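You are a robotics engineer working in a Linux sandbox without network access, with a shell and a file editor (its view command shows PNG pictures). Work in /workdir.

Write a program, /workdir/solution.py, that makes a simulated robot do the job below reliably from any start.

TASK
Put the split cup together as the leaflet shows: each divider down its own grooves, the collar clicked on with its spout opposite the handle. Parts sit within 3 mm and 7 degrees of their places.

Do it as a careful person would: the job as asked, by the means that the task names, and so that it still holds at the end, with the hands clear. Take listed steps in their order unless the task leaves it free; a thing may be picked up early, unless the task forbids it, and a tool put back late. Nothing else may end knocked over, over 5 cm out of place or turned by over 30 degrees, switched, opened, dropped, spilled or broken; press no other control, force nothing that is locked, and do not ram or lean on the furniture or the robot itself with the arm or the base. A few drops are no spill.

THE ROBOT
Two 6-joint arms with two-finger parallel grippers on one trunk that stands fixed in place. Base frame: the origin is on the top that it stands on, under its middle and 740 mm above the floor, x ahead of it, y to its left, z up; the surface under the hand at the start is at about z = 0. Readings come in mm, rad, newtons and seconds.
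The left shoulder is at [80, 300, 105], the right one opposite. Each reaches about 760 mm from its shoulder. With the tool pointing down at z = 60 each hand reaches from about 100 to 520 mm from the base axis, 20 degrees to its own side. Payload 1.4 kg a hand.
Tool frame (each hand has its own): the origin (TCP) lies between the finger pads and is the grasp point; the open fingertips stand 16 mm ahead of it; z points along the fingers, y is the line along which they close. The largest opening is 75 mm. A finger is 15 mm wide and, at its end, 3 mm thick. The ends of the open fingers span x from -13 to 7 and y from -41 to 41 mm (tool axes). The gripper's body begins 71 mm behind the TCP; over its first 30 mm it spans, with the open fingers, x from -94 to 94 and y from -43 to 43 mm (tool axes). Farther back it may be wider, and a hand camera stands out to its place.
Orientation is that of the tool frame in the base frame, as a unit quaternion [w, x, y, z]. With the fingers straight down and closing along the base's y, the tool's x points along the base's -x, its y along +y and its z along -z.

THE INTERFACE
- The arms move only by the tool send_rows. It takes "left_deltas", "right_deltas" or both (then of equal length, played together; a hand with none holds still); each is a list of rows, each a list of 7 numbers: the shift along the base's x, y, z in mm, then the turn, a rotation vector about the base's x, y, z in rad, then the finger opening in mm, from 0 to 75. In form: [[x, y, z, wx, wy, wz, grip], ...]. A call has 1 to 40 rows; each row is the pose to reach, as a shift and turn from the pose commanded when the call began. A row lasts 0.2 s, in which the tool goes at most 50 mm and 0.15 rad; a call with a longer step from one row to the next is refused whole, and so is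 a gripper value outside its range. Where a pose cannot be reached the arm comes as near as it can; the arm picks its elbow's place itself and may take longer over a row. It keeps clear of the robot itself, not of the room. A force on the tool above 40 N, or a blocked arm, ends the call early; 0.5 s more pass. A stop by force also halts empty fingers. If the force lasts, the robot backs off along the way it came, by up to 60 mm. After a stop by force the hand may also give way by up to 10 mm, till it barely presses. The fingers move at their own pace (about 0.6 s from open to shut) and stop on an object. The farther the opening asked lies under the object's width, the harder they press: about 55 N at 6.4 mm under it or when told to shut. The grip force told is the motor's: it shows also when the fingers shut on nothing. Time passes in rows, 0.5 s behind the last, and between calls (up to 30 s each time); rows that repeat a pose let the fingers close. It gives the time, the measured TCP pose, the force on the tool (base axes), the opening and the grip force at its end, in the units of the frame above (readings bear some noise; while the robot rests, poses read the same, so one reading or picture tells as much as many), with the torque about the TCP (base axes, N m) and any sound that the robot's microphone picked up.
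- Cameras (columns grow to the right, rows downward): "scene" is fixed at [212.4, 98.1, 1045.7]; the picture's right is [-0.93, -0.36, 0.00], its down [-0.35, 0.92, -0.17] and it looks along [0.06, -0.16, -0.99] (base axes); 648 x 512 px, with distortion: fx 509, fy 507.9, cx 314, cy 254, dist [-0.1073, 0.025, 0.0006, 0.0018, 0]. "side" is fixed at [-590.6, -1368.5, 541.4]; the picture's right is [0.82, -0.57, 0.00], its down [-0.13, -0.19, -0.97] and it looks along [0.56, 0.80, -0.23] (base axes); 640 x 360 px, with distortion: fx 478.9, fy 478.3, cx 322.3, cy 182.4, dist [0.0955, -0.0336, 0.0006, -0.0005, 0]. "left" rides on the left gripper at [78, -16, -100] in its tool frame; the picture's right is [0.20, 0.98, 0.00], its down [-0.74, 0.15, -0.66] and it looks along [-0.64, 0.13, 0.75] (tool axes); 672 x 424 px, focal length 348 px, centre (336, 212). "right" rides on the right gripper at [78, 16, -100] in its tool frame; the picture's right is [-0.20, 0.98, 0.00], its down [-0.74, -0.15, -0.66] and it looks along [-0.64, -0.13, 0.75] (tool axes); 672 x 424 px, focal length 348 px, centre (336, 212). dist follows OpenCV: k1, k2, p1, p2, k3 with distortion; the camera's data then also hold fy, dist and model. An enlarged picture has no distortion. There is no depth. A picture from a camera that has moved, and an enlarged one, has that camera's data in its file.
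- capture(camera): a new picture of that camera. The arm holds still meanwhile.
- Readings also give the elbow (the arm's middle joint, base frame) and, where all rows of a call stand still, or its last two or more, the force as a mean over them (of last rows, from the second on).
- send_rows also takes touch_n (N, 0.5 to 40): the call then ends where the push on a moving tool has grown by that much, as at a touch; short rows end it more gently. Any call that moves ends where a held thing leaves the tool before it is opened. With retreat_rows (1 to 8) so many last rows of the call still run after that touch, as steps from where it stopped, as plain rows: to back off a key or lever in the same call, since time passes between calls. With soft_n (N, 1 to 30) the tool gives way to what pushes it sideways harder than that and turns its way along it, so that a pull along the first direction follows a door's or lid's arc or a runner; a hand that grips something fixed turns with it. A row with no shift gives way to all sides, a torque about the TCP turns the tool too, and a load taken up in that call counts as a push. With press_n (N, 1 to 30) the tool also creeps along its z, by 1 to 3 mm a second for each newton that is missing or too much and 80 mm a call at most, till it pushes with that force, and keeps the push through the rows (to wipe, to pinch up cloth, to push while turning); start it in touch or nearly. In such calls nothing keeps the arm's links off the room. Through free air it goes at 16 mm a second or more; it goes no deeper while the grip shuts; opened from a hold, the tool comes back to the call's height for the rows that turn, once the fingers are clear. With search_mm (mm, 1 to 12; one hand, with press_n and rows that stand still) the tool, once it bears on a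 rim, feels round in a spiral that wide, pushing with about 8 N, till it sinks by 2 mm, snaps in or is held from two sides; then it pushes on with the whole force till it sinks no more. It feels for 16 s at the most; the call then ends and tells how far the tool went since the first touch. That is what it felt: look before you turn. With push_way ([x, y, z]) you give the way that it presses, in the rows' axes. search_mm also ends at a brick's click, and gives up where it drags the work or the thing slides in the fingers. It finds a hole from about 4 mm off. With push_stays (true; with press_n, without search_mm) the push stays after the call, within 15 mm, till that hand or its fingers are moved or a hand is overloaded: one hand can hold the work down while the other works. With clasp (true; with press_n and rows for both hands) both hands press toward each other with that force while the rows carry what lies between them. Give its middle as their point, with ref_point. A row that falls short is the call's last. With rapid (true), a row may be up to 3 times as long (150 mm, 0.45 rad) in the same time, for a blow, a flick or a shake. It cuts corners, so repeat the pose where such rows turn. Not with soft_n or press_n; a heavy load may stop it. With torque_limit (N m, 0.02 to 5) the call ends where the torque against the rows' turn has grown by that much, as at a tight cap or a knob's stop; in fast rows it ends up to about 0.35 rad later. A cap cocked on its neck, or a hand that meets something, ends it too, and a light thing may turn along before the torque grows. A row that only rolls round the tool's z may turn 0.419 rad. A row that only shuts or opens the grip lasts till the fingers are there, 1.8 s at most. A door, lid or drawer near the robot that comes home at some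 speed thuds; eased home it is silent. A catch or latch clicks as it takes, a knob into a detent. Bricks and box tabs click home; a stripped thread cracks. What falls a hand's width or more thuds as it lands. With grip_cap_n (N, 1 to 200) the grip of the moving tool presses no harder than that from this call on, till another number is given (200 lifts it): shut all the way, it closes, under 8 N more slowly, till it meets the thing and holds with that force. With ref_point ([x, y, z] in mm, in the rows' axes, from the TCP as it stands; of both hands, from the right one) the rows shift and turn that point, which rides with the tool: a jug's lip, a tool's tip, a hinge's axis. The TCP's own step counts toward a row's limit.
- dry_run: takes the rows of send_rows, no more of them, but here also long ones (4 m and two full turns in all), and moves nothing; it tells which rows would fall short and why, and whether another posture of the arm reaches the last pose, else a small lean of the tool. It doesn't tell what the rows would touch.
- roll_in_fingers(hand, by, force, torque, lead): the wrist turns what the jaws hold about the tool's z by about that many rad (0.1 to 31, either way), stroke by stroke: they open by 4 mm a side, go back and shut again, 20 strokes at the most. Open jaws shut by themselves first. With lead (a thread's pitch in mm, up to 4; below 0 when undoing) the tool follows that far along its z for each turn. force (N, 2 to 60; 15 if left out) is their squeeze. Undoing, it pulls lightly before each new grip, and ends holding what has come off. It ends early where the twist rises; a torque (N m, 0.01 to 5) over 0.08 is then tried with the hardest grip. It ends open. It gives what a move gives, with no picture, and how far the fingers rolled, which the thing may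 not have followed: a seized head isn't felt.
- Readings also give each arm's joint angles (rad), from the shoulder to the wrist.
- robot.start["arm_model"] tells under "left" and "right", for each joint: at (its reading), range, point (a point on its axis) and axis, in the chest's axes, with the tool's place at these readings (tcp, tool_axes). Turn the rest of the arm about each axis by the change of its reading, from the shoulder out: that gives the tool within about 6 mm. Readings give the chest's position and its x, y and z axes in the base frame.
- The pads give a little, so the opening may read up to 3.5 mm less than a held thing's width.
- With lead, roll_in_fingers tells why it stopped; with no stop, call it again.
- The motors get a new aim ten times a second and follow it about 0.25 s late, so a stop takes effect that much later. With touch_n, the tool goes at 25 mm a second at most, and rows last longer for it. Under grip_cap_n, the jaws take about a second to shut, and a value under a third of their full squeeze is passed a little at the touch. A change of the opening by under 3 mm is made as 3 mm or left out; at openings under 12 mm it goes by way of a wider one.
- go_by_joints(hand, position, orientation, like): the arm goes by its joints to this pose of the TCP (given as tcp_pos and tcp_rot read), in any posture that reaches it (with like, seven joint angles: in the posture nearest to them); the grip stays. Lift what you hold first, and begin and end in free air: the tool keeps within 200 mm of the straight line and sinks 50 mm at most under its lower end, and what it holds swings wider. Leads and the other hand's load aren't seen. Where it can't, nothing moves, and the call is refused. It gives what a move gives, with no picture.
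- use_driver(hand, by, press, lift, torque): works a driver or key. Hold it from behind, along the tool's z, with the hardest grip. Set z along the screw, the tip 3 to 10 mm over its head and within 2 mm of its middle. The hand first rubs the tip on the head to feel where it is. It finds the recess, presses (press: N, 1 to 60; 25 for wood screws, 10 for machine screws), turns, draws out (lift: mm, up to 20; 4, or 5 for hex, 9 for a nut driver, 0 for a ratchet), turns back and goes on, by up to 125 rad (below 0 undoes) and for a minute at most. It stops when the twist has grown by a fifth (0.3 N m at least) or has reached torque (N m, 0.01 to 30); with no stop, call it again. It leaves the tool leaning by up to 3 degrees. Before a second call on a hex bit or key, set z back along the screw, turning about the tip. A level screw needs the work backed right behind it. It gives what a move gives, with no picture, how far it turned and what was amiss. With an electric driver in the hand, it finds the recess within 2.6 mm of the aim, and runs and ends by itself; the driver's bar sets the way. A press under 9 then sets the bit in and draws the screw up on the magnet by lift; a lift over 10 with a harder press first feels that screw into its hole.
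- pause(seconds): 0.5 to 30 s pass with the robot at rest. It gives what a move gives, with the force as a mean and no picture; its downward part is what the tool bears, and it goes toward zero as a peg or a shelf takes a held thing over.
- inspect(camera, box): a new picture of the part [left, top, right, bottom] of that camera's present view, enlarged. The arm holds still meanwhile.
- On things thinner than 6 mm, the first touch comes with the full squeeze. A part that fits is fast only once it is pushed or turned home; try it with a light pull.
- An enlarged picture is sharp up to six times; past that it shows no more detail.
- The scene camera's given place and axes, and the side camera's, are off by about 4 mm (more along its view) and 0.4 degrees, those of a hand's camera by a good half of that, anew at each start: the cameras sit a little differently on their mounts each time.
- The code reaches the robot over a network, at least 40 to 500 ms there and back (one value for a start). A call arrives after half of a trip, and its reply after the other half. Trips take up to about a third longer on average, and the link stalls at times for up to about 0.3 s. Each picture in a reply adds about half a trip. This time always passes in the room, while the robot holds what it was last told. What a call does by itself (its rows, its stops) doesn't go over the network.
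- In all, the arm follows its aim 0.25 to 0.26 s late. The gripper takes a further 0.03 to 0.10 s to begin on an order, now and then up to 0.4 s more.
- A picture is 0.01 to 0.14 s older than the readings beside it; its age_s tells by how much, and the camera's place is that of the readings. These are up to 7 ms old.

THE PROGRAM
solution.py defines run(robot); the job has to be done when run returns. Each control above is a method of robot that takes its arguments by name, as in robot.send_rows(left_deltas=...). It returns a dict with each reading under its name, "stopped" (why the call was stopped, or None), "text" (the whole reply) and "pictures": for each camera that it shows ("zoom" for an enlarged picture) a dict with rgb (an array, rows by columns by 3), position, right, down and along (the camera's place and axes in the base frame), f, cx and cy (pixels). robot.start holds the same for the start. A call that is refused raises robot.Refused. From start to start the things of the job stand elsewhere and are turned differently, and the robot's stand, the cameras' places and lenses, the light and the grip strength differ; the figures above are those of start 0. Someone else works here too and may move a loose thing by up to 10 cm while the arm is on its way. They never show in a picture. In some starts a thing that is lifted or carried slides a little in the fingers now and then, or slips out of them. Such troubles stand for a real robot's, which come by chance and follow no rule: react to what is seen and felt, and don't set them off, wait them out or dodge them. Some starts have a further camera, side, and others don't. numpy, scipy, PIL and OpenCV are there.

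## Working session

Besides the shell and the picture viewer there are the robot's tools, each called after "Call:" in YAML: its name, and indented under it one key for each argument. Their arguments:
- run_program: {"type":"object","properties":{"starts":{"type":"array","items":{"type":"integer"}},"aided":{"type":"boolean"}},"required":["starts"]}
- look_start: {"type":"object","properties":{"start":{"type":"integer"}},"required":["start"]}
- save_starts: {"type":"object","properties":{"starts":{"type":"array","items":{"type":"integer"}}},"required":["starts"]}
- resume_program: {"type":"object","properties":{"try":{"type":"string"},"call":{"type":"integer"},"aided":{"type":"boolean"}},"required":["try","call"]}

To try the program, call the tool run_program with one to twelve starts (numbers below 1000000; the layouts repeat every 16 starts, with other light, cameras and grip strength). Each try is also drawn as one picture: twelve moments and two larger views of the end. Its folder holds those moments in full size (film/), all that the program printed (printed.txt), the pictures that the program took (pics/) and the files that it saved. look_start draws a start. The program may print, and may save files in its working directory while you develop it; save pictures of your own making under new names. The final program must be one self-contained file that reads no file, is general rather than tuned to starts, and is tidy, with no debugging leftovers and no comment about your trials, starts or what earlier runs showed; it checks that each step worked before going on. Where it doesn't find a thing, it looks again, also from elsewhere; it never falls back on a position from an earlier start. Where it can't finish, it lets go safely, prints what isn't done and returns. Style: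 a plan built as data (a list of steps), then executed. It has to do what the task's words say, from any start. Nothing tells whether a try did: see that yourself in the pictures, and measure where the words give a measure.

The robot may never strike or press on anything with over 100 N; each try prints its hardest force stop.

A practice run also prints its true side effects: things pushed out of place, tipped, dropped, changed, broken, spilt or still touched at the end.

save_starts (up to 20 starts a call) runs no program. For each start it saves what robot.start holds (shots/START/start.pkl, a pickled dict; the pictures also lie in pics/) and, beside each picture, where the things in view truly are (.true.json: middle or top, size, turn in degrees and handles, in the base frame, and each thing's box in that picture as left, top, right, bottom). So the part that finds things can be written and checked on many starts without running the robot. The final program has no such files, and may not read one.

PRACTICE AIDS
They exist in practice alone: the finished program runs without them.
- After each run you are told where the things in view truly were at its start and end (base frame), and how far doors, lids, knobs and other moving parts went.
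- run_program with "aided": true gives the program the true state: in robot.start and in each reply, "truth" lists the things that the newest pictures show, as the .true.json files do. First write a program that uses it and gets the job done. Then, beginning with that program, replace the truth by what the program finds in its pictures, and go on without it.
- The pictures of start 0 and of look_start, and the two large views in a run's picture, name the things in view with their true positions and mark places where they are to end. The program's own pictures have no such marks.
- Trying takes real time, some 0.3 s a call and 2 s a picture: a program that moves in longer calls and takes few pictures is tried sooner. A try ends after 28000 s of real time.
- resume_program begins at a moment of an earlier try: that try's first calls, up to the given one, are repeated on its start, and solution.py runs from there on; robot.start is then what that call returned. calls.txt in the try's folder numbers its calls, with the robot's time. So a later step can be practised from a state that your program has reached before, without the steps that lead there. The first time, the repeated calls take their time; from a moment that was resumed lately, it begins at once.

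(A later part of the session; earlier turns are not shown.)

```bash
cd /workdir && cat src/e_arm.py src/f_room.py
```

```text
# ---------------------------------------------------------------- the arms

JOINTS = [0, 1, 3, 4, 5, 6]
FRICTION_LAG = np.array([5, 9, 10, 7, 6, 7]) * 1e-3
STIFFNESS = np.array([80, 80, 80, 35, 10, 10]) * 1e3
OPEN = 75.0
PADS, TIPS = 6.0, 16.0
BACK_OFF = 50.0
ELBOW, WRIST, ELBOW_STRAIGHT = 2, 3, 0.22
FINGERTIP_BALLS, ARM_BALLS = slice(9, 15), 33
DOWN = np.diag([-1.0, 1.0, -1.0])


class Trouble(Exception):
    """A step did not work."""


class Dropped(Trouble):
    """The hand has lost what it held."""


def hand_axes(yaw, pitch):
    """Fingers down, then leaning by pitch toward the heading yaw."""
    return turn((0, 0, yaw)) @ turn((0, -pitch, 0)) @ DOWN


def between(first, second, count):
    shift, spin = gap(first, second)
    return [moved(first, shift * k / count, spin * k / count) for k in range(1, count + 1)]


class Arm:
    """One arm. 'Read' poses are the motors'; 'true' poses have the error that the cameras have shown added."""

    def __init__(self, robot, side):
        self.robot, self.side = robot, side
        start = robot.start
        model, chest = start['arm_model'][side], np.array(start['chest position'])
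        self.zero = np.array(model['at'])[JOINTS]
        self.limits = np.array(model['range'])[JOINTS]
        self.limits[ELBOW, 0] = ELBOW_STRAIGHT + 0.05
        self.pivots = np.array(model['point'])[JOINTS] + chest
        self.axes = unit(np.array(model['axis'])[JOINTS])
        self.zero_tool = pose(model['tcp'] + chest, Rotation.from_matrix(np.array(model['tool_axes']).T).as_matrix())
        self.base = self.pivots[0, :2]
        self.joints, self.heard = self.zero, ''
        self.note(start)
        self.aim = self.read
        self.camera = View(start['pictures'][side])
        self.mount = inv(self.read) @ self.camera.frame
        self.opening = min(self.width, OPEN)
        self.load = np.zeros((0, 3))
        self.lag, self.bias = np.zeros(6), np.zeros(6)
        self.error, self.learned_at = np.zeros(15), None
        self.doubt = np.diag(np.square([0.02, 0.02, 0.02, 0.05, 0.03, 0.03, 3, 3, 3, 12, 12, 8, 0.01, 0.01, 0.01]))

    # -- kinematics

    def links(self, joints):
        """How each link has moved from the model's posture, for a list of postures."""
        joints = np.atleast_2d(joints)
        chain, result = np.tile(np.eye(4), (len(joints), 1, 1)), []
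        for k in range(6):
            cross = np.cross(np.eye(3), self.axes[k])
            angle = (joints[:, k] - self.zero[k])[:, None, None]
            step = np.tile(np.eye(4), (len(joints), 1, 1))
            step[:, :3, :3] += np.sin(angle) * cross + (1 - np.cos(angle)) * (cross @ cross)
            step[:, :3, 3] = self.pivots[k] - step[:, :3, :3] @ self.pivots[k]
            chain = chain @ step
            result.append(chain)
        return np.stack(result, axis=1)

    def tools(self, joints):
        return self.links(joints)[:, -1] @ self.zero_tool

    def rates(self, joints):
        """The tool's pose and its Jacobian."""
        links = self.links(joints)[0]
        tool = links[-1] @ self.zero_tool
        axes = np.einsum('kij,kj->ki', links[:, :3, :3], self.axes)
        pivots = np.einsum('kij,kj->ki', links[:, :3, :3], self.pivots) + links[:, :3, 3]
        return tool, np.vstack([np.cross(axes, tool[:3, 3] - pivots).T, axes.T])

    def swing(self, way):
        """The first joint's angle that turns the arm toward a way on the table."""
        ahead = self.zero_tool[:2, 3] - self.base - 100 * self.zero_tool[:2, 2]
        return self.zero[0] + wrap(np.arctan2(*way[::-1]) - np.arctan2(*ahead[::-1])) * np.sign(self.axes[0, 2])

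    def solve(self, read, seed=None):
        """Joint angles for a read pose, or None."""
        if seed is None:
            seed = (self.swing(read[:2, 3] - self.base - 100 * read[:2, 2]), 0.3, 1.4, 1.2, 1.57, 0)
        joints, weights = np.array(seed, float), np.array([1, 1, 1, 200, 200, 200])
        for _ in range(30):
            tool, jacobian = self.rates(joints)
            miss, jacobian = np.concatenate(gap(tool, read)) * weights, jacobian * weights[:, None]
            if np.abs(miss).max() < 0.02:
                return joints
            step = np.linalg.solve(jacobian.T @ jacobian + 50 * np.eye(6), jacobian.T @ miss)
            joints += step * min(1, 0.6 / np.abs(step).max())
        return None

    def room(self, joints):
        """How far the nearest joint is from its end."""
        return np.minimum(joints - self.limits[:, 0], self.limits[:, 1] - joints).min()

    def posture(self, true, seed=None, room=0.04):
        """Joint angles that bring the hand to a true pose, or None."""
        joints = self.solve(true, seed) if seed is None else seed
        for _ in range(2):
            if joints is not None:
                offset = self.error_rates(joints) @ self.error
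                joints = self.solve(moved(true, -offset[:3], -offset[3:]), joints)
        return joints if joints is not None and self.room(joints) >= room else None

    def relaxed(self, true, seed=None):
        """The pose, leaning outward by as much as the wrist needs to keep off its end."""
        axis = np.cross(unit(np.r_[true[:2, 3] - self.base, 0]), (0, 0, 1))
        for _ in range(3):
            seed = self.posture(true, seed, room=-1)
            excess = 0 if seed is None else seed[WRIST] - self.limits[WRIST, 1] + 0.13
            if excess < 0.01:
                break
            true = moved(true, spin=min(excess, 0.25) * axis)
        return true

    def backed(self, hold, distance=BACK_OFF, seed=None):
        return self.relaxed(hold @ pose((0, 0, -distance)), seed)

    # -- the error of the readings: offsets of the joints, of the tool and of the whole arm

    def error_rates(self, joints):
        tool, jacobian = self.rates(joints)
        return np.hstack([jacobian, np.vstack([tool[:3, :3], np.zeros((3, 3))]), np.eye(6)])

    def true_pose(self, joints):
        offset = self.error_rates(joints) @ self.error
        return moved(self.tools(joints)[0], offset[:3], offset[3:])

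    @property
    def frame(self):
        """The true pose of the hand."""
        offset = self.error_rates(self.joints) @ self.error
        return moved(self.read, offset[:3], offset[3:])

    def way_since_learning(self):
        if self.learned_at is None:
            return 2.0
        shift, spin = gap(self.learned_at, self.read)
        return min(np.linalg.norm(shift) / 200 + np.linalg.norm(spin), 1.5)

    def learn(self, true):
        """Takes in that the hand was seen to be at this pose."""
        self.doubt[9:, 9:] += np.diag(np.square([2.5] * 3 + [0.008] * 3)) * (0.3 + self.way_since_learning())
        rates = self.error_rates(self.joints)
        noise = np.diag(np.square([0.1] * 3 + [0.0005] * 3))
        gain = self.doubt @ rates.T @ np.linalg.inv(rates @ self.doubt @ rates.T + noise)
        self.error += gain @ (np.concatenate(gap(self.read, true)) - rates @ self.error)
        self.doubt -= gain @ rates @ self.doubt
        self.learned_at = self.read

    # -- the room that the arm takes

    def balls(self, joints, opening=None):
        """Centres, for each posture, and radii of balls that cover the arm, the hand and its load."""
        links = self.links(joints)
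        ends = np.einsum('nkij,kj->nki', links[..., :3, :3], self.pivots) + links[..., :3, 3]
        centres = [ends[:, k] + (ends[:, k + 1] - ends[:, k]) * share
                   for k, shares in ((1, (0.4, 0.7)), (2, (0, 0.25, 0.5, 0.75)), (3, (0, 1)), (4, (1,))) for share in shares]
        half = (self.opening if opening is None else opening) / 2
        finger = [(0, half + 1, 11, 7), (-5, half + 3, -3, 12), (-10, half + 6, -20, 17), (-9, half + 10, -43, 18),
                  (-36, half + 8, -40, 16), (-60, half + 9, -52, 14), (-80, half + 9, -57, 12),
                  (-4, 24, -76, 25), (-40, 24, -76, 25), (-74, 24, -72, 21)]
        camera = self.mount[:3, 3]
        hand = np.array([*[side for ball in finger for side in (ball, mirrored([ball], 1)[0])], (-74, 0, -96, 25),
                         (*camera + (5, 0, -9), 22), (48, camera[1] * 0.7, -116, 14), (18, camera[1] * 0.3, -118, 16)])
        local = np.vstack([hand[:, :3], self.load])
        offset = self.error_rates(np.atleast_2d(joints)[-1]) @ self.error
        tools = links[:, -1] @ self.zero_tool
        held = local @ (turn(offset[3:]) @ tools[:, :3, :3]).transpose(0, 2, 1) + tools[:, None, :3, 3] + offset[:3]
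        radii = np.r_[[45, 45, 55, 50, 50, 50, 48, 42, 40], hand[:, 3], np.zeros(len(self.load))]
        return np.concatenate([np.stack(centres, axis=1), held], axis=1), radii

    # -- moving

    def note(self, reply):
        w, x, y, z = reply[self.side + '_tcp_rot']
        self.read = pose(reply[self.side + '_tcp_pos'], Rotation.from_quat([x, y, z, w]).as_matrix())
        joints = np.array(reply[self.side + '_joint angles'])[JOINTS]
        exact = self.solve(self.read, joints)
        self.joints = joints if exact is None else exact
        self.width = reply[self.side + '_width']
        self.force = np.array(reply[self.side + '_force'])
        self.heard += reply.get('heard', '')

    def rows(self, aims):
        rows, last = [], np.zeros(3)
        for aim in aims:
            shift, spin = gap(self.aim, aim)
            last = min(spin, spin - 2 * np.pi * unit(spin), key=lambda way: np.linalg.norm(way - last) + 1e-6 * (way @ way))
            rows.append([*map(float, (*shift, *last, self.opening))])
        return {self.side + '_deltas': rows}

    def send(self, aims, **limits):
        """Plays commanded poses. Gives the last reply."""
        steps = []
        for aim in aims:
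            last = steps[-1] if steps else self.aim
            shift, spin = gap(last, aim)
            steps += between(last, aim, int(max(np.linalg.norm(shift) / 48, np.linalg.norm(spin) / 0.145)) + 1)
        for first in range(0, len(steps), 40):
            chunk = steps[first:first + 40]
            reply = self.robot.send_rows(**self.rows(chunk), **limits)
            self.note(reply)
            self.aim = chunk[-1]
            if reply['stopped'] or 'out of reach' in reply['text']:
                self.aim, self.lag, self.bias = self.read, np.zeros(6), np.zeros(6)
                break
        if len(self.load) and self.width < 0.5:
            raise Dropped('the fingers are empty')
        return reply

    def follow(self, path, **limits):
        """Runs through postures, leading each joint by what its friction holds it back."""
        aims, last = [], self.joints
        for joints in path:
            self.lag = np.clip(self.lag + 6 * (joints - last), -FRICTION_LAG, FRICTION_LAG)
            aims.append(joints + self.lag + self.bias)
            last = joints
        return self.send(self.tools(np.array(aims)), **limits)

    def follow_free(self, path, gain=0.5):
        """The same in free air, where it has to arrive."""
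        reply = self.follow(path)
        if reply['stopped'] or 'out of reach' in reply['text']:
            raise Trouble(f"the {self.side} arm stopped short: {reply['stopped'] or 'out of reach'}")
        self.bias = np.clip(self.bias + gain * (path[-1] - self.joints), -0.03, 0.03)
        return reply

    def line(self, goal, step):
        """Postures along the straight way to a true pose."""
        shift, spin = gap(self.frame, goal)
        count = int(max(np.linalg.norm(shift) / step, np.linalg.norm(spin) / 0.1)) + 1
        path = [self.joints]
        for waypoint in between(self.frame, goal, count):
            path.append(self.posture(waypoint, path[-1], room=0.015))
            if path[-1] is None:
                raise Trouble(f'the {self.side} arm cannot reach there')
        return path[1:]

    def glide(self, goal, step=10.0):
        return self.follow_free(self.line(goal, step), gain=0.3)

    def ease(self, goal, back):
        """Backs off and comes in to a pose. Each joint arrives the same way round every time, so that its
        friction and play repeat and can be aimed off for."""
        end = self.posture(goal, self.joints, room=0.015)
        start = self.posture(moved(goal, back), self.joints, room=-1)
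        if end is None or start is None:
            raise Trouble(f'the {self.side} arm cannot reach there')
        run_up = np.copysign(np.maximum(np.abs(start - end), 2.5 * FRICTION_LAG), start - end + 0.3 * FRICTION_LAG)
        run_up = np.clip(end + run_up, self.limits[:, 0] + 0.012, self.limits[:, 1] - 0.012) - end
        self.follow_free([end + share * run_up for share in (1, 1, 0.8, 0.6, 0.4, 0.2, 0.1, 0)], gain=0.5)

    def press(self, forces):
        """Pushes straight down with the fingertips, harder and harder until something snaps.
        Each joint is aimed off by what it gives under that load, so that the tips do not skid."""
        down = np.array([0, 0, -1.0])
        give = self.rates(self.joints)[1].T @ np.r_[down, np.cross(TIPS * self.read[:3, 2], down)] / STIFFNESS
        rest, last = self.joints + self.bias, 0.0
        for force in forces:
            reply = self.send(self.tools(rest + np.outer([*np.linspace(last, force, 4)[1:], force], give)))
            last = 0.0 if reply['stopped'] else force
            if 'snap' in self.heard or reply['stopped'] or self.force[2] > 33:
                break
        self.send(self.tools(rest + np.outer(np.linspace(last, 0, 6), give)))

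    def grip(self, opening):
        self.opening = opening
        for _ in range(3):
            if not self.send([self.aim])['stopped']:
                break


# ---------------------------------------------------------------- keeping clear

ARM_GAP = 20.0
PARKING = {'left': np.radians(45), 'right': np.radians(-75)}


def post(radius, top):
    return np.vstack([circle(radius, z, 12)[:-1] for z in (-50, top)])


def parked(arm, bearing):
    return pose((*arm.base + 190 * heading(bearing), 215), hand_axes(bearing, np.radians(25)))


class Thing:
    """A thing that stands on the table or rides with a carrier: another thing or a hand."""

    def __init__(self, name, shape):
        self.name, self.shape = name, shape
        self.carrier = self.offset = self.stand = None

    @property
    def frame(self):
        return self.offset if self.carrier is None else self.carrier.frame @ self.offset

    @property
    def ground(self):
        """The lowest of the things that carry this one."""
        return self.carrier.ground if isinstance(self.carrier, Thing) else self

    @property
    def lies(self):
        return tilt_of(self.frame) > 0.8

    def put(self, frame, carrier=None):
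        self.carrier, self.offset = carrier, squared(frame if carrier is None else inv(carrier.frame) @ frame)

    def rests_on(self, other):
        return self.carrier is other or isinstance(self.carrier, Thing) and self.carrier.rests_on(other)


class Room:
    """What the arms have to keep clear of."""

    def __init__(self, arms, things):
        self.arms, self.things = arms, things
        strut = np.vstack([circle(22, 60, 12) + (6, 0, 0), circle(22, 700, 12) - (215, 0, 0)])
        self.fixed = [post(54, 46), post(40, 86), strut, *[post(50, 130) + (*arm.base, 0) for arm in arms]]
        self.rests = {arm: arm.posture(parked(arm, PARKING[arm.side])) for arm in arms}
        self.random = np.random.default_rng(0)

    def partner(self, arm):
        return self.arms[arm is self.arms[0]]

    def pieces(self, without=()):
        return self.fixed + [apply(thing.frame, thing.shape.bulk) for thing in self.things.values()
                             if thing.offset is not None and thing.carrier not in self.arms and thing not in without]

    @staticmethod
    def clearance(centres, radii, solid):
        """How far each ball is from the table and the solid."""
        distance = np.minimum(solid.distance(centres.reshape(-1, 3)).reshape(centres.shape[:2]), centres[..., 2])
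        distance[:, 0] = np.inf
        return distance - radii

    def from_partner(self, arm, centres, radii, postures=None):
        """How far each ball is from the other arm, as it stands or in the given postures."""
        partner = self.partner(arm)
        others, sizes = partner.balls(partner.joints if postures is None else postures)
        apart = np.linalg.norm(centres[:, :, None, None] - others, axis=-1) - sizes
        return apart.min(axis=(2, 3)) - radii - ARM_GAP

    @staticmethod
    def spread(arm, corners, pace=1.0):
        """Postures from corner to corner, one for each row."""
        path = []
        for a, b in zip(corners, corners[1:]):
            if np.array_equal(a, b):
                continue
            tools = arm.tools(np.linspace(a, b, 9))
            shift = np.linalg.norm(np.diff(tools[:, :3, 3], axis=0), axis=1).max() * 8
            angle = max(np.linalg.norm(gap(*pair)[1]) for pair in zip(tools, tools[1:])) * 8
            path += [*np.linspace(a, b, int(max(shift / 36, angle / 0.12) / pace) + 2)[1:], b]
        return path[:-1]

    @staticmethod
    def exits(arm, joints):
        """Postures above this one, and one with the hand drawn in."""
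        hand = arm.true_pose(joints)
        frames = [arm.relaxed(moved(hand, (0, 0, rise)), joints) for rise in (30, 60, 100, 150)]
        frames.append(parked(arm, np.arctan2(*(hand[:2, 3] - arm.base)[::-1])))
        postures = [arm.posture(frame, joints) for frame in frames]
        return [joints] + [posture for posture in postures if posture is not None]

    def detours(self, arm, start, end):
        """Batches of ways between two postures, the plainest first."""
        yield [np.array([start, end])]
        yield [np.array([start, *vias, end]) for vias in itertools.product(self.exits(arm, start), self.exits(arm, end))]
        for count, size in ((1, 0.12), (2, 0.12), (1, 0.3), (2, 0.25), (3, 0.35)):
            shares = np.sort(self.random.uniform(-0.1, 1.1, (150, count, 1)).clip(0, 1), axis=1)
            noise = self.random.normal(0, size, (150, count, 6)) * (1, 1, 1, 1, 0.4, 0.3)
            vias = np.clip(start + shares * (end - start) + noise, arm.limits[:, 0] + 0.05, arm.limits[:, 1] - 0.05)
            yield [np.array([start, *via, end]) for via in vias]

    def routes(self, arm, end):
        """Corners of clear ways to a posture, the roomy and short ones first."""
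        solid, start = Solid(self.pieces()), arm.joints

        def free_room(path):
            centres, radii = arm.balls(path)
            return centres, np.minimum(self.clearance(centres, radii, solid), self.from_partner(arm, centres, radii))

        ends, at_ends = free_room(np.array([start, end]))

        def clear(path, margin):
            centres, room = free_room(path)
            near_ends = at_ends - 2 + 0.2 * np.linalg.norm(centres[:, None] - ends, axis=-1)
            return (room >= np.minimum(near_ends.min(axis=1), margin)).all()

        for margin in (28, 15):
            for ways in self.detours(arm, start, end):
                for corners in sorted(ways, key=lambda way: np.linalg.norm(np.diff(way, axis=0), axis=1).sum()):
                    path = np.vstack([np.linspace(a, b, int(np.abs(b - a).max() / 0.025) + 2)
                                      for a, b in zip(corners, corners[1:])])
                    if clear(path[::7], margin) and clear(path, margin):
                        yield corners

    def travel(self, arm, end):
        """Takes the arm to a posture along a clear way. Tells whether there was one."""
        if np.abs(end - arm.joints).max() < 0.04:
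            return True
        for corners in itertools.islice(self.routes(arm, end), 10):
            path = self.spread(arm, corners, 0.6 if len(arm.load) else 1.0)
            sketch = arm.tools(np.array(path[::-1][::len(path) // 38 + 1][::-1]))
            if 'short' not in arm.robot.dry_run(**arm.rows(sketch))['text']:
                arm.follow_free(path)
                return True
        return False
```

```bash
cd /workdir && cat src/g_find.py src/h_bench.py
```

```text
# ---------------------------------------------------------------- finding things on the table

CELL = 3.0
GRID = np.stack(np.meshgrid(np.arange(60, 800, CELL), np.arange(-600, 450, CELL)), axis=-1)

# How a thing may rest on the table and how it then looks from above: its tint, at which height, and between
# which radii it has that tint and has not.
Look = namedtuple('Look', 'rest tint level filled blanks')
UPRIGHT = np.eye(4)


def lying(shape, *spins):
    """The pose of a shape that is turned over and lies on the table with its middle over the origin."""
    axes = np.linalg.multi_dot([np.eye(3), *map(turn, spins)])
    return pose((*-(axes @ shape.middle)[:2], -(shape.bulk @ axes[2]).min()), axes)


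ON_FACE, ON_BACK = (np.pi / 2, 0, 0), (0, np.pi / 2, 0)
LOOKS = {
    LEAFLET: [Look(UPRIGHT, 'bright', 130, (0, 130), [(300, 330)])],
    COLLAR: [Look(UPRIGHT, 'warm', 12, (45, 58), [(0, 36), (75, 90)])],
    RACK: [Look(UPRIGHT, 'coloured', 30, (0, 65), [(125, 145)])],
    HOLDER: [Look(UPRIGHT, 'warm', 20, (0, 20), [(42, 60)])],
    CUP: [Look(UPRIGHT, 'fine', 60, (44, 60), [(0, 25), (72, 84)])],
    HANDLE: [Look(UPRIGHT, 'dark', 35, (0, 18), [(50, 68)]),
             Look(lying(HANDLE, ON_FACE, (0, 0, 0.066)), 'dark', 15, (18, 30), [(52, 68)]),
             Look(lying(HANDLE, ON_BACK), 'dark', 35, (0, 18), [(50, 68)])],
    COMB: [Look(lying(COMB, ON_BACK), 'dark', 5, (0, 13), [(36, 50)])],
    **{shape: [Look(lying(shape, ON_FACE), 'coloured', 3, (0, 34), [(80, 95)])] for shape in DIVIDERS.values()},
}


def mean_over(image, radii):
    offsets = np.arange(-110, 111) * CELL
    distance = np.hypot(*np.meshgrid(offsets, offsets))
    kernel = ((distance >= radii[0]) & (distance <= radii[1])).astype(np.float32)
    return cv2.filter2D(image.astype(np.float32), -1, kernel / kernel.sum(), borderType=cv2.BORDER_CONSTANT)


def free_pixels(view, pieces):
    """A mask of the picture without what these convex pieces cover."""
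    free = np.ones(view.rgb.shape[:2], np.uint8)
    for piece in pieces:
        ahead = piece[(piece - view.eye) @ view.frame[:3, 2] > 30]
        if len(ahead) > 2:
            cv2.fillConvexPoly(free, cv2.convexHull(view.project(ahead).astype(np.int32)), 0)
    return cv2.erode(free, np.ones((9, 9), np.uint8)).astype(np.float32)


def tinted(view, pixels, shown, tint):
    """How much each spot has this tint, compared with the table's own colour."""
    tones = sample(np.log(view.rgb.astype(np.float32) + 10), pixels)
    tones = np.where(shown[..., None], tones - np.median(tones[shown], axis=0), 0).astype(np.float32)
    light = tones.mean(axis=2)
    around = cv2.medianBlur(np.clip(128 + 100 * light, 0, 255).astype(np.uint8), 61) / 100 - 1.28
    amount = {
        'bright': (light - 0.1) / 0.4,
        'coloured': (np.ptp(tones, axis=2) - 0.2) / 0.3,
        'warm': (tones[..., 0] - tones[..., 2] - 0.2) / 0.4,
        'dark': (around - light - 0.1) / 0.4,
        'fine': np.abs(light - cv2.GaussianBlur(light, (0, 0), 2)) / 0.06 - 0.2,
    }[tint]
    return np.clip(amount, 0, 1).astype(np.float32) * shown


def likely_places(view, look, known, count):
    """The spots that look most like the thing, leaving out what the known pieces account for."""
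    _, tint, level, filled, blanks = look
    pixels = view.project(np.dstack([GRID, np.full(GRID.shape[:2], level)]))
    shown = view.within(pixels) & (sample(free_pixels(view, known), pixels) > 0.5)
    if not shown.any():
        return []
    amount = tinted(view, pixels, shown, tint)
    score = mean_over(amount, filled)
    for blank in blanks:
        score -= mean_over(amount, blank) / (mean_over(shown, blank) + 0.05) / len(blanks)
    spots = []
    while len(spots) < count and score.max() > 0.1:
        row, column = np.unravel_index(score.argmax(), score.shape)
        cv2.circle(score, (int(column), int(row)), int(max(0.7 * filled[1], 40) / CELL), -1, -1)
        spots.append(np.array([*GRID[row, column], level]))
    return spots


def standing(view, shape, guesses, reach, covers=(), grain=1.5):
    """The best place on the table for a shape near the guesses, and the share of its edges found there."""
    results, up = [(guesses[0], 0.0)], np.abs(guesses[0][2, :3]) > 0.9
    spread = np.r_[np.where(up, 0.05, 20), np.where(up, 0.3, 1e-4)]
    for _, guess, start, end in search(view, shape, guesses, reach, covers, grain):
        level = apply(guess, shape.middle)[2]
        shift = view.on_level(end, level)[0] - view.on_level(start, level)[0]
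        results.append(fit([view], shape, moved(guess, shift), spread, covers, np.array([2.0, 1.0, 0.5]) * grain / 1.5))
    return max(results, key=lambda result: result[1])


HUES = {'pink': 325, 'teal': 170, 'purple': 255}


def colour_at(view, points):
    """Which of the dividers' colours shows at these points, or None."""
    seen = sample(view.rgb, view.project(points)[None]).astype(np.float32)
    hue, saturation, _ = cv2.cvtColor(seen / 255, cv2.COLOR_RGB2HSV)[0].T
    votes = {name: np.mean((np.abs(hue - wanted) < 30) & (saturation > 0.25)) for name, wanted in HUES.items()}
    best = max(votes, key=votes.get)
    return best if votes[best] > 0.08 else None


# ---------------------------------------------------------------- the bench: where things are, and looking at them

SHAPES = {'leaflet': LEAFLET, 'collar': COLLAR, 'rack': RACK, 'holder': HOLDER, 'handle': HANDLE, 'cup': CUP,
          'comb': COMB, 'purple divider': DIVIDERS['purple'],
          **{f'{which} {colour} divider': DIVIDERS[colour] for colour in ('teal', 'pink') for which in ('first', 'second')}}
LOOSE, FIXED = ('leaflet', 'collar', 'handle', 'cup'), ('rack', 'holder')
BALL = unit(box((-1, 0, 1), (-1, 0, 1), (-1, 0, 1)))
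FREE = (10, 10, 10, 0.06, 0.06, 0.06)


class Lost(Trouble):
    """A thing is not where it was thought to be."""


class Bench:
    def __init__(self, robot):
        self.robot = robot
        self.arms = [Arm(robot, side) for side in ('left', 'right')]
        self.things = {name: Thing(name, shape) for name, shape in SHAPES.items()}
        self.room = Room(self.arms, self.things)
        self.scene = View(robot.start['pictures']['scene'])

    def whole(self, thing):
        """The shape of a thing with all that rests on it."""
        return thing.shape.joined([(other.shape, inv(thing.frame) @ other.frame)
                                   for other in self.things.values() if other.rests_on(thing)])

    def covers(self, thing):
        """What may hide a thing: the hands and the other things."""
        others = [other for other in self.things.values()
                  if other.offset is not None and other is not thing and not other.rests_on(thing)]
        return ([(hand_solid(arm.width), arm.frame, 2.0) for arm in self.arms]
                + [(other.shape.solid, other.frame, 0.4) for other in others]
                + [(CUP_WALL, other.frame, 0.0) for other in others if other.shape is CUP])

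    # -- pictures

    def lens(self, arm):
        """The geometry of a hand's camera as it stands now, or of the scene camera."""
        if arm is None:
            return self.scene
        view = copy.copy(arm.camera)
        view.frame = arm.frame @ arm.mount
        return view

    def picture(self, arm, points=None, margin=0.0):
        """A new picture from a hand or the scene camera, enlarged to the points with a margin in mm."""
        lens, camera = self.lens(arm), arm.side if arm else 'scene'
        if points is None:
            view = View(self.robot.capture(camera=camera)['pictures'][camera])
        else:
            pixels, pad = lens.project(points), margin * lens.scale(points.mean(axis=0))
            low = np.clip(pixels.min(axis=0) - pad, 0, lens.size - 60)
            high = np.clip(pixels.max(axis=0) + pad, low + 40, lens.size)
            view = View(self.robot.inspect(camera=camera, box=[int(n) for n in (*low, *high)])['pictures']['zoom'])
        if arm:
            view.frame = arm.frame @ inv(arm.read) @ view.frame
        return view

    # -- finding

    def find(self, name, view, arm=None):
        """Seeks a thing around where it last was, then all over a picture of the table. Tells whether it was found."""
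        thing = self.things[name]
        riders = [other for other in self.things.values() if other.rests_on(thing)]
        shape, known = self.whole(thing) if riders else thing.shape, self.room.pieces([thing, *riders])
        for other in self.arms:
            centres, radii = other.balls(other.joints)
            known += [centre + BALL * (radius + 8) for centre, radius in zip(centres[0], radii) if other is not arm]
        yaws = np.radians(np.arange(0, 360, 8))
        if name == 'cup' and thing.offset is not None:
            yaws = yaw_of(thing.frame) + np.radians(np.arange(-88, 89, 8))
        last = [] if thing.offset is None else [(thing.frame[:3, 3], 25), (thing.frame[:3, 3], 110)]
        best, best_share = None, LEAST_SHARE
        for handicap, look in zip((0, 0.04, 0.08), LOOKS[thing.shape]):
            for spot, reach in last + [(spot, 25) for spot in likely_places(view, look, known, 4)]:
                if best_share > SURE_SHARE:
                    break
                guesses = [upright(*spot[:2], 0, yaw) @ look.rest for yaw in yaws]
                if name == 'leaflet':
                    frame, share = standing(view, shape, guesses, reach + 65, grain=6)
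                else:
                    close = self.picture(arm, np.vstack([apply(guess, shape.bulk) for guess in guesses[::3]]), reach)
                    frame, share = standing(close, shape, guesses, reach, grain=2)
                if share - handicap > best_share:
                    best, best_share = frame, share - handicap
        if best is not None:
            thing.put(best)
        return best is not None

    def read_rack(self, arm=None):
        """Tells the dividers in the rack by their colours and takes each one's place. Tells whether all were there."""
        rack = self.things['rack']
        view = self.picture(arm, apply(rack.frame, box((-60, 60), (-100, 100), (0, 116))), 5)
        for thing in self.things.values():
            if thing.carrier is rack:
                thing.carrier = thing.offset = None
        for slot in RACK_SLOTS:
            frame = rack.frame @ pose((0, slot, 8))
            colour = colour_at(view, apply(frame, box(range(-12, 13, 4), range(-4, 5), range(88, 108, 4))))
            waiting = [thing for thing in self.things.values() if thing.offset is None and thing.shape is DIVIDERS.get(colour)]
            if waiting:
                leans = [frame @ pose(axes=turn((lean, 0, 0))) for lean in (-0.035, 0.035)]
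                fits = [fit([view], waiting[0].shape, lean, (0.3, 0.3, 0.02, 0.003, 0.003, 0.001), self.covers(waiting[0]))
                        for lean in leans]
                waiting[0].put(max(fits, key=lambda result: result[1])[0], rack)
        return sum(thing.carrier is rack for thing in self.things.values()) == len(RACK_SLOTS)

    def move(self, arm, end, near=()):
        """Takes an arm to a posture. The other is parked first if it bars the way, or is near the further postures."""
        if end is None:
            raise Trouble(f'the {arm.side} arm cannot reach there')
        partner = self.room.partner(arm)
        crowded = (self.room.from_partner(arm, *arm.balls(end)).min() < 5
                   or len(near) and self.room.from_partner(arm, *arm.balls(near)).min() < 25)
        if crowded or not self.room.travel(arm, end):
            self.room.travel(partner, self.room.rests[partner])
            if not self.room.travel(arm, end):
                raise Trouble(f'there is no clear way for the {arm.side} arm')

    def park(self, arm, bearing=None):
        self.move(arm, self.room.rests[arm] if bearing is None else arm.posture(parked(arm, bearing)))

    def draw_back(self):
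        """Pulls both hands straight back and up from where they start, and swings them aside."""
        for arm in self.arms:
            ahead = np.arctan2(*(arm.read[:2, 3] - arm.base)[::-1])
            arm.follow_free(self.room.spread(arm, [arm.joints, arm.posture(parked(arm, ahead)), self.room.rests[arm]]))

    def survey(self, names):
        """Finds things from above; what is hidden there is sought with the arms elsewhere, then with the hands' cameras.
        A thing that is not on the table is taken to be back in its stand."""
        for side, bearing, own_camera in LOOKOUTS:
            arm = self.arms[side]
            self.park(self.room.partner(arm))
            self.park(arm, bearing)
            eye = arm if own_camera else None
            view = self.picture(eye)
            names = [name for name in sorted(names, key=list(SHAPES).index)
                     if not self.find(name, view, eye) or name == 'rack' and not self.read_rack(eye)]
            if set(names) <= {'leaflet'}:
                return
        for thing in [self.things[name] for name in names if name != 'leaflet']:
            if thing.stand is None:
                raise Trouble(f'the {thing.name} is nowhere to be seen')
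            thing.put(*thing.stand)

    def take_stock(self):
        self.draw_back()
        self.survey(LOOSE + FIXED)
        holder = self.things['holder']
        self.things['comb'].put(holder.frame @ pose((0, 0, 8)), holder)
        for thing in self.things.values():
            if thing.carrier:
                thing.stand = thing.frame, thing.carrier

    # -- measuring with a hand's camera

    def take_bearings(self, arm, thing, view):
        """Finds a standing thing in a hand's picture. If the hand has moved since its last look, that tells
        where the hand truly is; if not, where the thing has got to."""
        shape, covers, frame = self.whole(thing), self.covers(thing), thing.frame
        if arm.way_since_learning() < 0.005:
            seen, share = standing(view, shape, [moved(frame, spin=(0, 0, yaw)) for yaw in (0, -0.07, 0.07)], 15, covers, 1)
            if share > LEAST_SHARE_NEAR:
                thing.ground.put(seen @ inv(frame) @ thing.ground.frame)
                return
        else:
            rolls = [rolled(view, frame, apply(frame, shape.middle), roll) for roll in (0, -0.05, 0.05, -0.1, 0.1)]
            seen, share = sighted(view, shape, rolls, 22 + 15 * arm.way_since_learning(), FREE, covers, swing=True)
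            true = frame @ inv(seen) @ arm.frame
            shift, spin = gap(arm.frame, true)
            limit = 24 if thing.ground.name in LOOSE and arm.learned_at is not None else 58
            if share > LEAST_SHARE_NEAR and np.linalg.norm(shift) < limit and np.linalg.norm(spin) < 0.06 + limit / 400:
                arm.learn(true)
                return
        raise Lost(f'the {thing.name} is not where it was')

    def look_at(self, arm, thing):
        margin = 12 + 17 * arm.way_since_learning()
        self.take_bearings(arm, thing, self.picture(arm, apply(thing.frame, self.whole(thing).points), margin))


# Which arm goes to which bearing for a look, and whether its own camera or the scene camera takes it.
LOOKOUTS = [(1, None, False), (1, 0.9, False), (1, 0.5, True), (1, -0.4, True), (0, -0.7, True), (1, None, False)]
# How much of a thing's edges has to be found.
SURE_SHARE, LEAST_SHARE, LEAST_SHARE_NEAR, LEAST_SHARE_HELD, LEAST_SHARE_SEATED = 0.72, 0.6, 0.5, 0.43, 0.3
```

```bash
cd /workdir && cat src/i_job.py
```

```text
# ---------------------------------------------------------------- how each part is handled

# A grasp has a name, the tool's pose in the part's frame, and the opening before, while and after holding.
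Grasp = namedtuple('Grasp', 'name frame opening width let_go')
# grasps serve to fit a part, rescues likewise once it lies on the table, spare ones only to shift it or stand it up.
# turns: the ways round in which it fits.
# heights: above its seat, where it arrives, is lined up, is checked and is let go.
# guides: its points that enter first; slack: how far off they may be lined up, along its x and y.
# own_look: whether the holding hand's camera can see it and its seat; play: how it may lie off in the hand.
Handling = namedtuple('Handling', 'grasps rescues spare turns heights guides slack own_look play')
LIFT = 31.0


def grasps_at(point, bearings, pitches, *openings, using=(0, 0, PADS)):
    """Grasps that put the fingers' pads, or another of their points, on a point of the part."""
    return [Grasp((bearing, pitch), pose(point, hand_axes(*np.radians((bearing, pitch)))) @ inv(pose(using)), *openings)
            for pitch in pitches for bearing in bearings]


def band_grasps():
    return [grasp for angle in (60, -60, 90, -90, 125, -125) for grasp in
            grasps_at((*51.5 * heading(np.radians(angle)), 13), (angle + 90, angle - 90), (0, 20, 38), 40, 13, 34)]


def handle_pinches():
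    """Grasps that reach the handle's outer bar from its side or from behind, for when it has fallen over."""
    return (grasps_at((-21, 0, 36), (-90,), (50, 60, 40), 30, 14, 30) + grasps_at((-21, 0, 36), (90,), (-50, -60), 30, 14, 30)
            + grasps_at((-20, 0, 45), (0,), (60, 50, 70), 50, 18, 40) + grasps_at((-20, 0, 45), (180,), (-60, -70), 50, 18, 40))


def flange_presses(angle):
    """The open fingertips on the collar's flange, leaning outward so that they bear as near its middle as they can."""
    return grasps_at((*33 * heading(np.radians(angle)), 14), (angle,), (20, 12, 30), OPEN, OPEN, OPEN, using=(0, 0, TIPS))


def edge_pinches(point, bearing, pitches, *openings):
    """Grasps on the edges of a flat part that lies on the table, with the fingertips' lowest corner on a point."""
    return (grasps_at(point, (bearing,), pitches, *openings, using=(-5, 0, TIPS))
            + grasps_at(point, (bearing + 180,), [-pitch for pitch in pitches if pitch > 55], *openings, using=(5, 0, TIPS)))


DIVIDER_HANDLING = Handling(grasps_at((0, 0, 100), (0, 180), (45, 52, 60), 30, 3, 10),
                            edge_pinches((0, -1, 97), -90, (60, 50, 70), 50, 30, 44),
                            edge_pinches((0, -1, 97), -90, (90,), 50, 30, 44), (0, 180),
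                            (112, 96, 72, 1), box((-45, 45), (0,), (0,)), (2.0, 1.4), False, FREE)
HANDLING = {
    **{name: DIVIDER_HANDLING for name in SHAPES if 'divider' in name},
    'handle': Handling(grasps_at((-20, 0, 49), (0, 180), (0, 15, 30, 45), 50, 18, 40), [], handle_pinches(), (0,),
                       (100, 80, 66, 48, 0), box((23,), (-8, 8), (0,)), (0.9, 1.8), False, FREE),
    'collar': Handling(grasps_at((63, 0, 22), (180, 0), (0, 12, 24, 36), 72, 46, 65), [], band_grasps(), (0,),
                       (40, 15, 2, 1), box((-53, 53), (0,), (0,)), (1.6, 1.6), True, FREE),
    'comb': Handling(grasps_at((0, 0, 25), (90, -90), (0, 12, 25, 40), 30, 5, 16),
                     edge_pinches((2, 0, 25), 0, (60, 50, 70), 60, 38, 50),
                     edge_pinches((2, 0, 25), 0, (90,), 60, 38, 50), (0, 180),
                     (40, 19, 5, 0), box((0,), (-17, 17), (0,)), (1.8, 1.0), True, (2, 2, 2, 0.02, 0.002, 0.002)),
}
Way = namedtuple('Way', 'leeway arm grasp frame')
AMPLE = 11.0


def bearing_of(hand):
    return yaw_of(hand @ pose(axes=DOWN))


class Planner:
    """Chooses arms, grasps and places."""

    def __init__(self, room):
        self.room, self.setbacks = room, Counter()

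    @staticmethod
    def postures(arm, hold, rise):
        """The arm backed off from a hold, at it, and raised from it; None if one is out of reach."""
        raised = arm.posture(moved(hold, (0, 0, rise)))
        at = None if raised is None else arm.posture(hold, raised)
        back = None if at is None else arm.posture(arm.backed(hold, seed=at), at)
        return None if back is None else np.array([back, at, raised])

    def leeway(self, arm, hold, rise, opening, solid):
        """The least room, in mm, that the arm has for working at a hold."""
        postures = self.postures(arm, hold, rise)
        if postures is None:
            return -np.inf
        balls = arm.balls(postures, opening)
        room = np.minimum(self.room.clearance(*balls, solid),
                          self.room.from_partner(arm, *balls, self.room.rests[self.room.partner(arm)]) - 8)
        room[:, FINGERTIP_BALLS] += 16
        return min(room[:, :ARM_BALLS].min(), 120 * min(map(arm.room, postures)),
                   26 * (postures[:, ELBOW].min() - ELBOW_STRAIGHT) ** 2)

    def ways(self, grasps):
        return [Way(AMPLE, arm, grasp, None) for arm in self.room.arms for grasp in grasps]

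    def holds(self, part, frames, ways, fitting=False):
        """Those of the ways that also serve for the part at one of these poses, the best first."""
        solid, handling, found = Solid(self.room.pieces([part])), HANDLING[part.name], []
        for (before, arm, grasp, _), frame in itertools.product(ways, frames):
            needs = (handling.heights[0], grasp.let_go) if fitting else (LIFT, grasp.opening)
            leeway = self.leeway(arm, frame @ grasp.frame, *needs, solid)
            found.append(Way(min(before, leeway, AMPLE - 3 * self.setbacks[part, arm, grasp.name]), arm, grasp, frame))
        return sorted([way for way in found if way.leeway > 2], key=lambda way: -way.leeway)

    def free_spots(self, part, way):
        """Poses on the table where a part could stand for being taken in this way."""
        solid, rest = Solid(self.room.pieces([part])), LOOKS[part.shape][0].rest
        size = np.linalg.norm(apply(rest, part.shape.bulk)[:, :2], axis=1).max()
        for swing, distance, bearing in itertools.product(np.radians((0, 30, -30, 60, -60, 90, -90)), (300, 250, 350, 400, 200, 450),
                                                          np.radians(sorted(range(-90, 91, 10), key=abs))):
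            x, y = way.arm.base + distance * heading(bearing)
            if x > 130 and abs(y) < 430 and solid.distance([(x, y, 15), (x, y, 60)]).min() > size + 20:
                yield upright(x, y, 0, bearing + swing - bearing_of(rest @ way.grasp.frame)) @ rest

    def spot_for(self, part, firsts, finals, wanted):
        """One of the first ways with a spot to which it can shift the part, for one of the final ways to take it."""
        for final in finals if firsts else []:
            for spot in self.free_spots(part, final):
                second = self.holds(part, [spot], [final._replace(leeway=AMPLE)])
                first = self.holds(part, [spot], firsts) if second and second[0].leeway >= max(wanted, 10) else []
                if first and first[0].leeway >= wanted:
                    return first[0]
        return None

    def choose(self, part, seats):
        """The way to take a part, and whether that leads to its seat or only to a spot where it can be taken anew."""
        handling = HANDLING[part.name]
        ways = self.ways(part.lies and handling.rescues or handling.grasps)
        here = self.holds(part, [part.frame], ways)
        direct = self.holds(part, seats, here, fitting=True)
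        finals = self.holds(part, seats, ways, fitting=True)[:3]
        if direct and (direct[0].leeway > min(8, finals[0].leeway - 2) or part.carrier):
            return direct[0], True
        spare = self.holds(part, [part.frame], self.ways(handling.spare))
        for wanted, firsts in ((AMPLE, here), (7, here), (AMPLE, spare), (7, spare), (2, here + spare)):
            way = self.spot_for(part, [way for way in firsts if way.leeway >= wanted], finals, wanted)
            if way:
                return way, False
        if direct:
            return direct[0], True
        raise Trouble(f'neither arm can take the {part.name} to its place')

    def onward(self, part, seats, way):
        """The same for a part that is held already."""
        held = [way._replace(leeway=AMPLE, grasp=way.grasp._replace(frame=inv(part.offset)))]
        direct = self.holds(part, seats, held, fitting=True)
        if direct:
            return direct[0], True
        finals = self.holds(part, seats, self.ways(HANDLING[part.name].grasps), fitting=True)[:3]
        way = self.spot_for(part, held, finals, 2) if part.name in LOOSE else None
        if way is None:
            raise Trouble(f'the {part.name} cannot be brought to its place')
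        return way, False

    def place_for(self, part, way):
        """Somewhere on the table to leave a held part."""
        held = way._replace(leeway=AMPLE, grasp=way.grasp._replace(name=None, frame=inv(part.offset)))
        for spot in self.free_spots(part, held):
            if self.holds(part, [spot], [held]):
                return spot
        raise Trouble(f'there is no place for the {part.name}')

    def presses(self, collar):
        """Ways to press on the collar's flange clear of its spout, those that lean away from their arm first."""
        def awkwardness(way):
            hold = way.frame @ way.grasp.frame
            return abs(wrap(bearing_of(hold) - np.arctan2(*(hold[:2, 3] - way.arm.base)[::-1]))) - 0.1 * way.leeway

        return sorted([way for angle in (0, 90, -90, 120, -120, 150, -150, 180)
                       for way in self.holds(collar, [collar.frame], self.ways(flange_presses(angle)))[:1]], key=awkwardness)

    @staticmethod
    def sights(part, base, seat):
        """Points that have to be in view while a part is lined up over its seat."""
        hover = base.frame @ seat @ pose((0, 0, HANDLING[part.name].heights[1]))
        return np.vstack([apply(frame, shape.points[np.linspace(0, len(shape.points) - 1, 30).astype(int)])
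                          for shape, frame in ((part.shape, hover), (base.shape, base.frame))])

    def merits(self, arm, joints, sights, bearing, postures):
        """How well the arm's camera, in each posture, shows these points, while the other hand points along the bearing."""
        tools, lens = arm.tools(joints), copy.copy(arm.camera)
        lens.frame = arm.mount
        local = (sights - tools[:, None, :3, 3]) @ tools[:, :3, :3]
        shown = lens.within(lens.project(local), 25)
        sight = (*sights.mean(axis=0)[:2], RIM + 10) - (tools @ arm.mount)[:, :3, 3]
        askew = np.abs(np.sin(np.arctan2(sight[:, 1], sight[:, 0]) - bearing))
        merits = (-25 * np.abs(askew - 0.85) - 0.08 * np.abs(np.linalg.norm(sight, axis=1) - 280)
                  - 25 * np.abs(unit(sight)[:, 2] + 0.58))
        hopeful = np.flatnonzero((shown.mean(axis=1) > 0.8) & (askew > 0.4))
        hopeful = hopeful[np.argsort(-merits[hopeful])[:400]]
        result = np.full(len(joints), -np.inf)
        if len(hopeful):
            hidden = hand_solid(OPEN).hides(local[hopeful].reshape(-1, 3), arm.mount[:3, 3], 3.0).reshape(len(hopeful), -1)
            balls = arm.balls(joints[hopeful], OPEN)
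            room = np.minimum(self.room.clearance(*balls, Solid(self.room.pieces())),
                              self.room.from_partner(arm, *balls, postures)).min(axis=1)
            result[hopeful] = merits[hopeful] + np.where(room > 12, room.clip(0, 35), -np.inf) + 80 * (shown[hopeful] & ~hidden).mean(axis=1)
        return result

    def lookout(self, arm, sights, bearing, postures):
        """A posture from which the arm's camera watches the other hand work, from the side; its present one if that will do."""
        toward = sights.mean(axis=0)[:2] - arm.base
        middle = np.array([arm.swing(toward), 0.0, 1.7, 0.8, 1.57, 0.0])
        joints = middle + self.room.random.uniform(-1, 1, (20000, 6)) * (1.3, 1.3, 1.2, 0.7, 0.8, 1.3)
        for size in (0.15, 0.08, 0.04, 0):
            joints = np.clip(joints, arm.limits[:, 0] + 0.1, arm.limits[:, 1] - 0.1)
            merits = self.merits(arm, joints, sights, bearing, postures)
            best = joints[np.argsort(-merits)[:12]]
            joints = np.vstack([best, np.repeat(best, 30, axis=0) + self.room.random.normal(0, size, (360, 6))])
        present = self.merits(arm, arm.joints[None], sights, bearing, postures)[0]
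        if np.isinf(merits.max()):
            return None
        return arm.joints if present > merits.max() - 12 else best[0]
```

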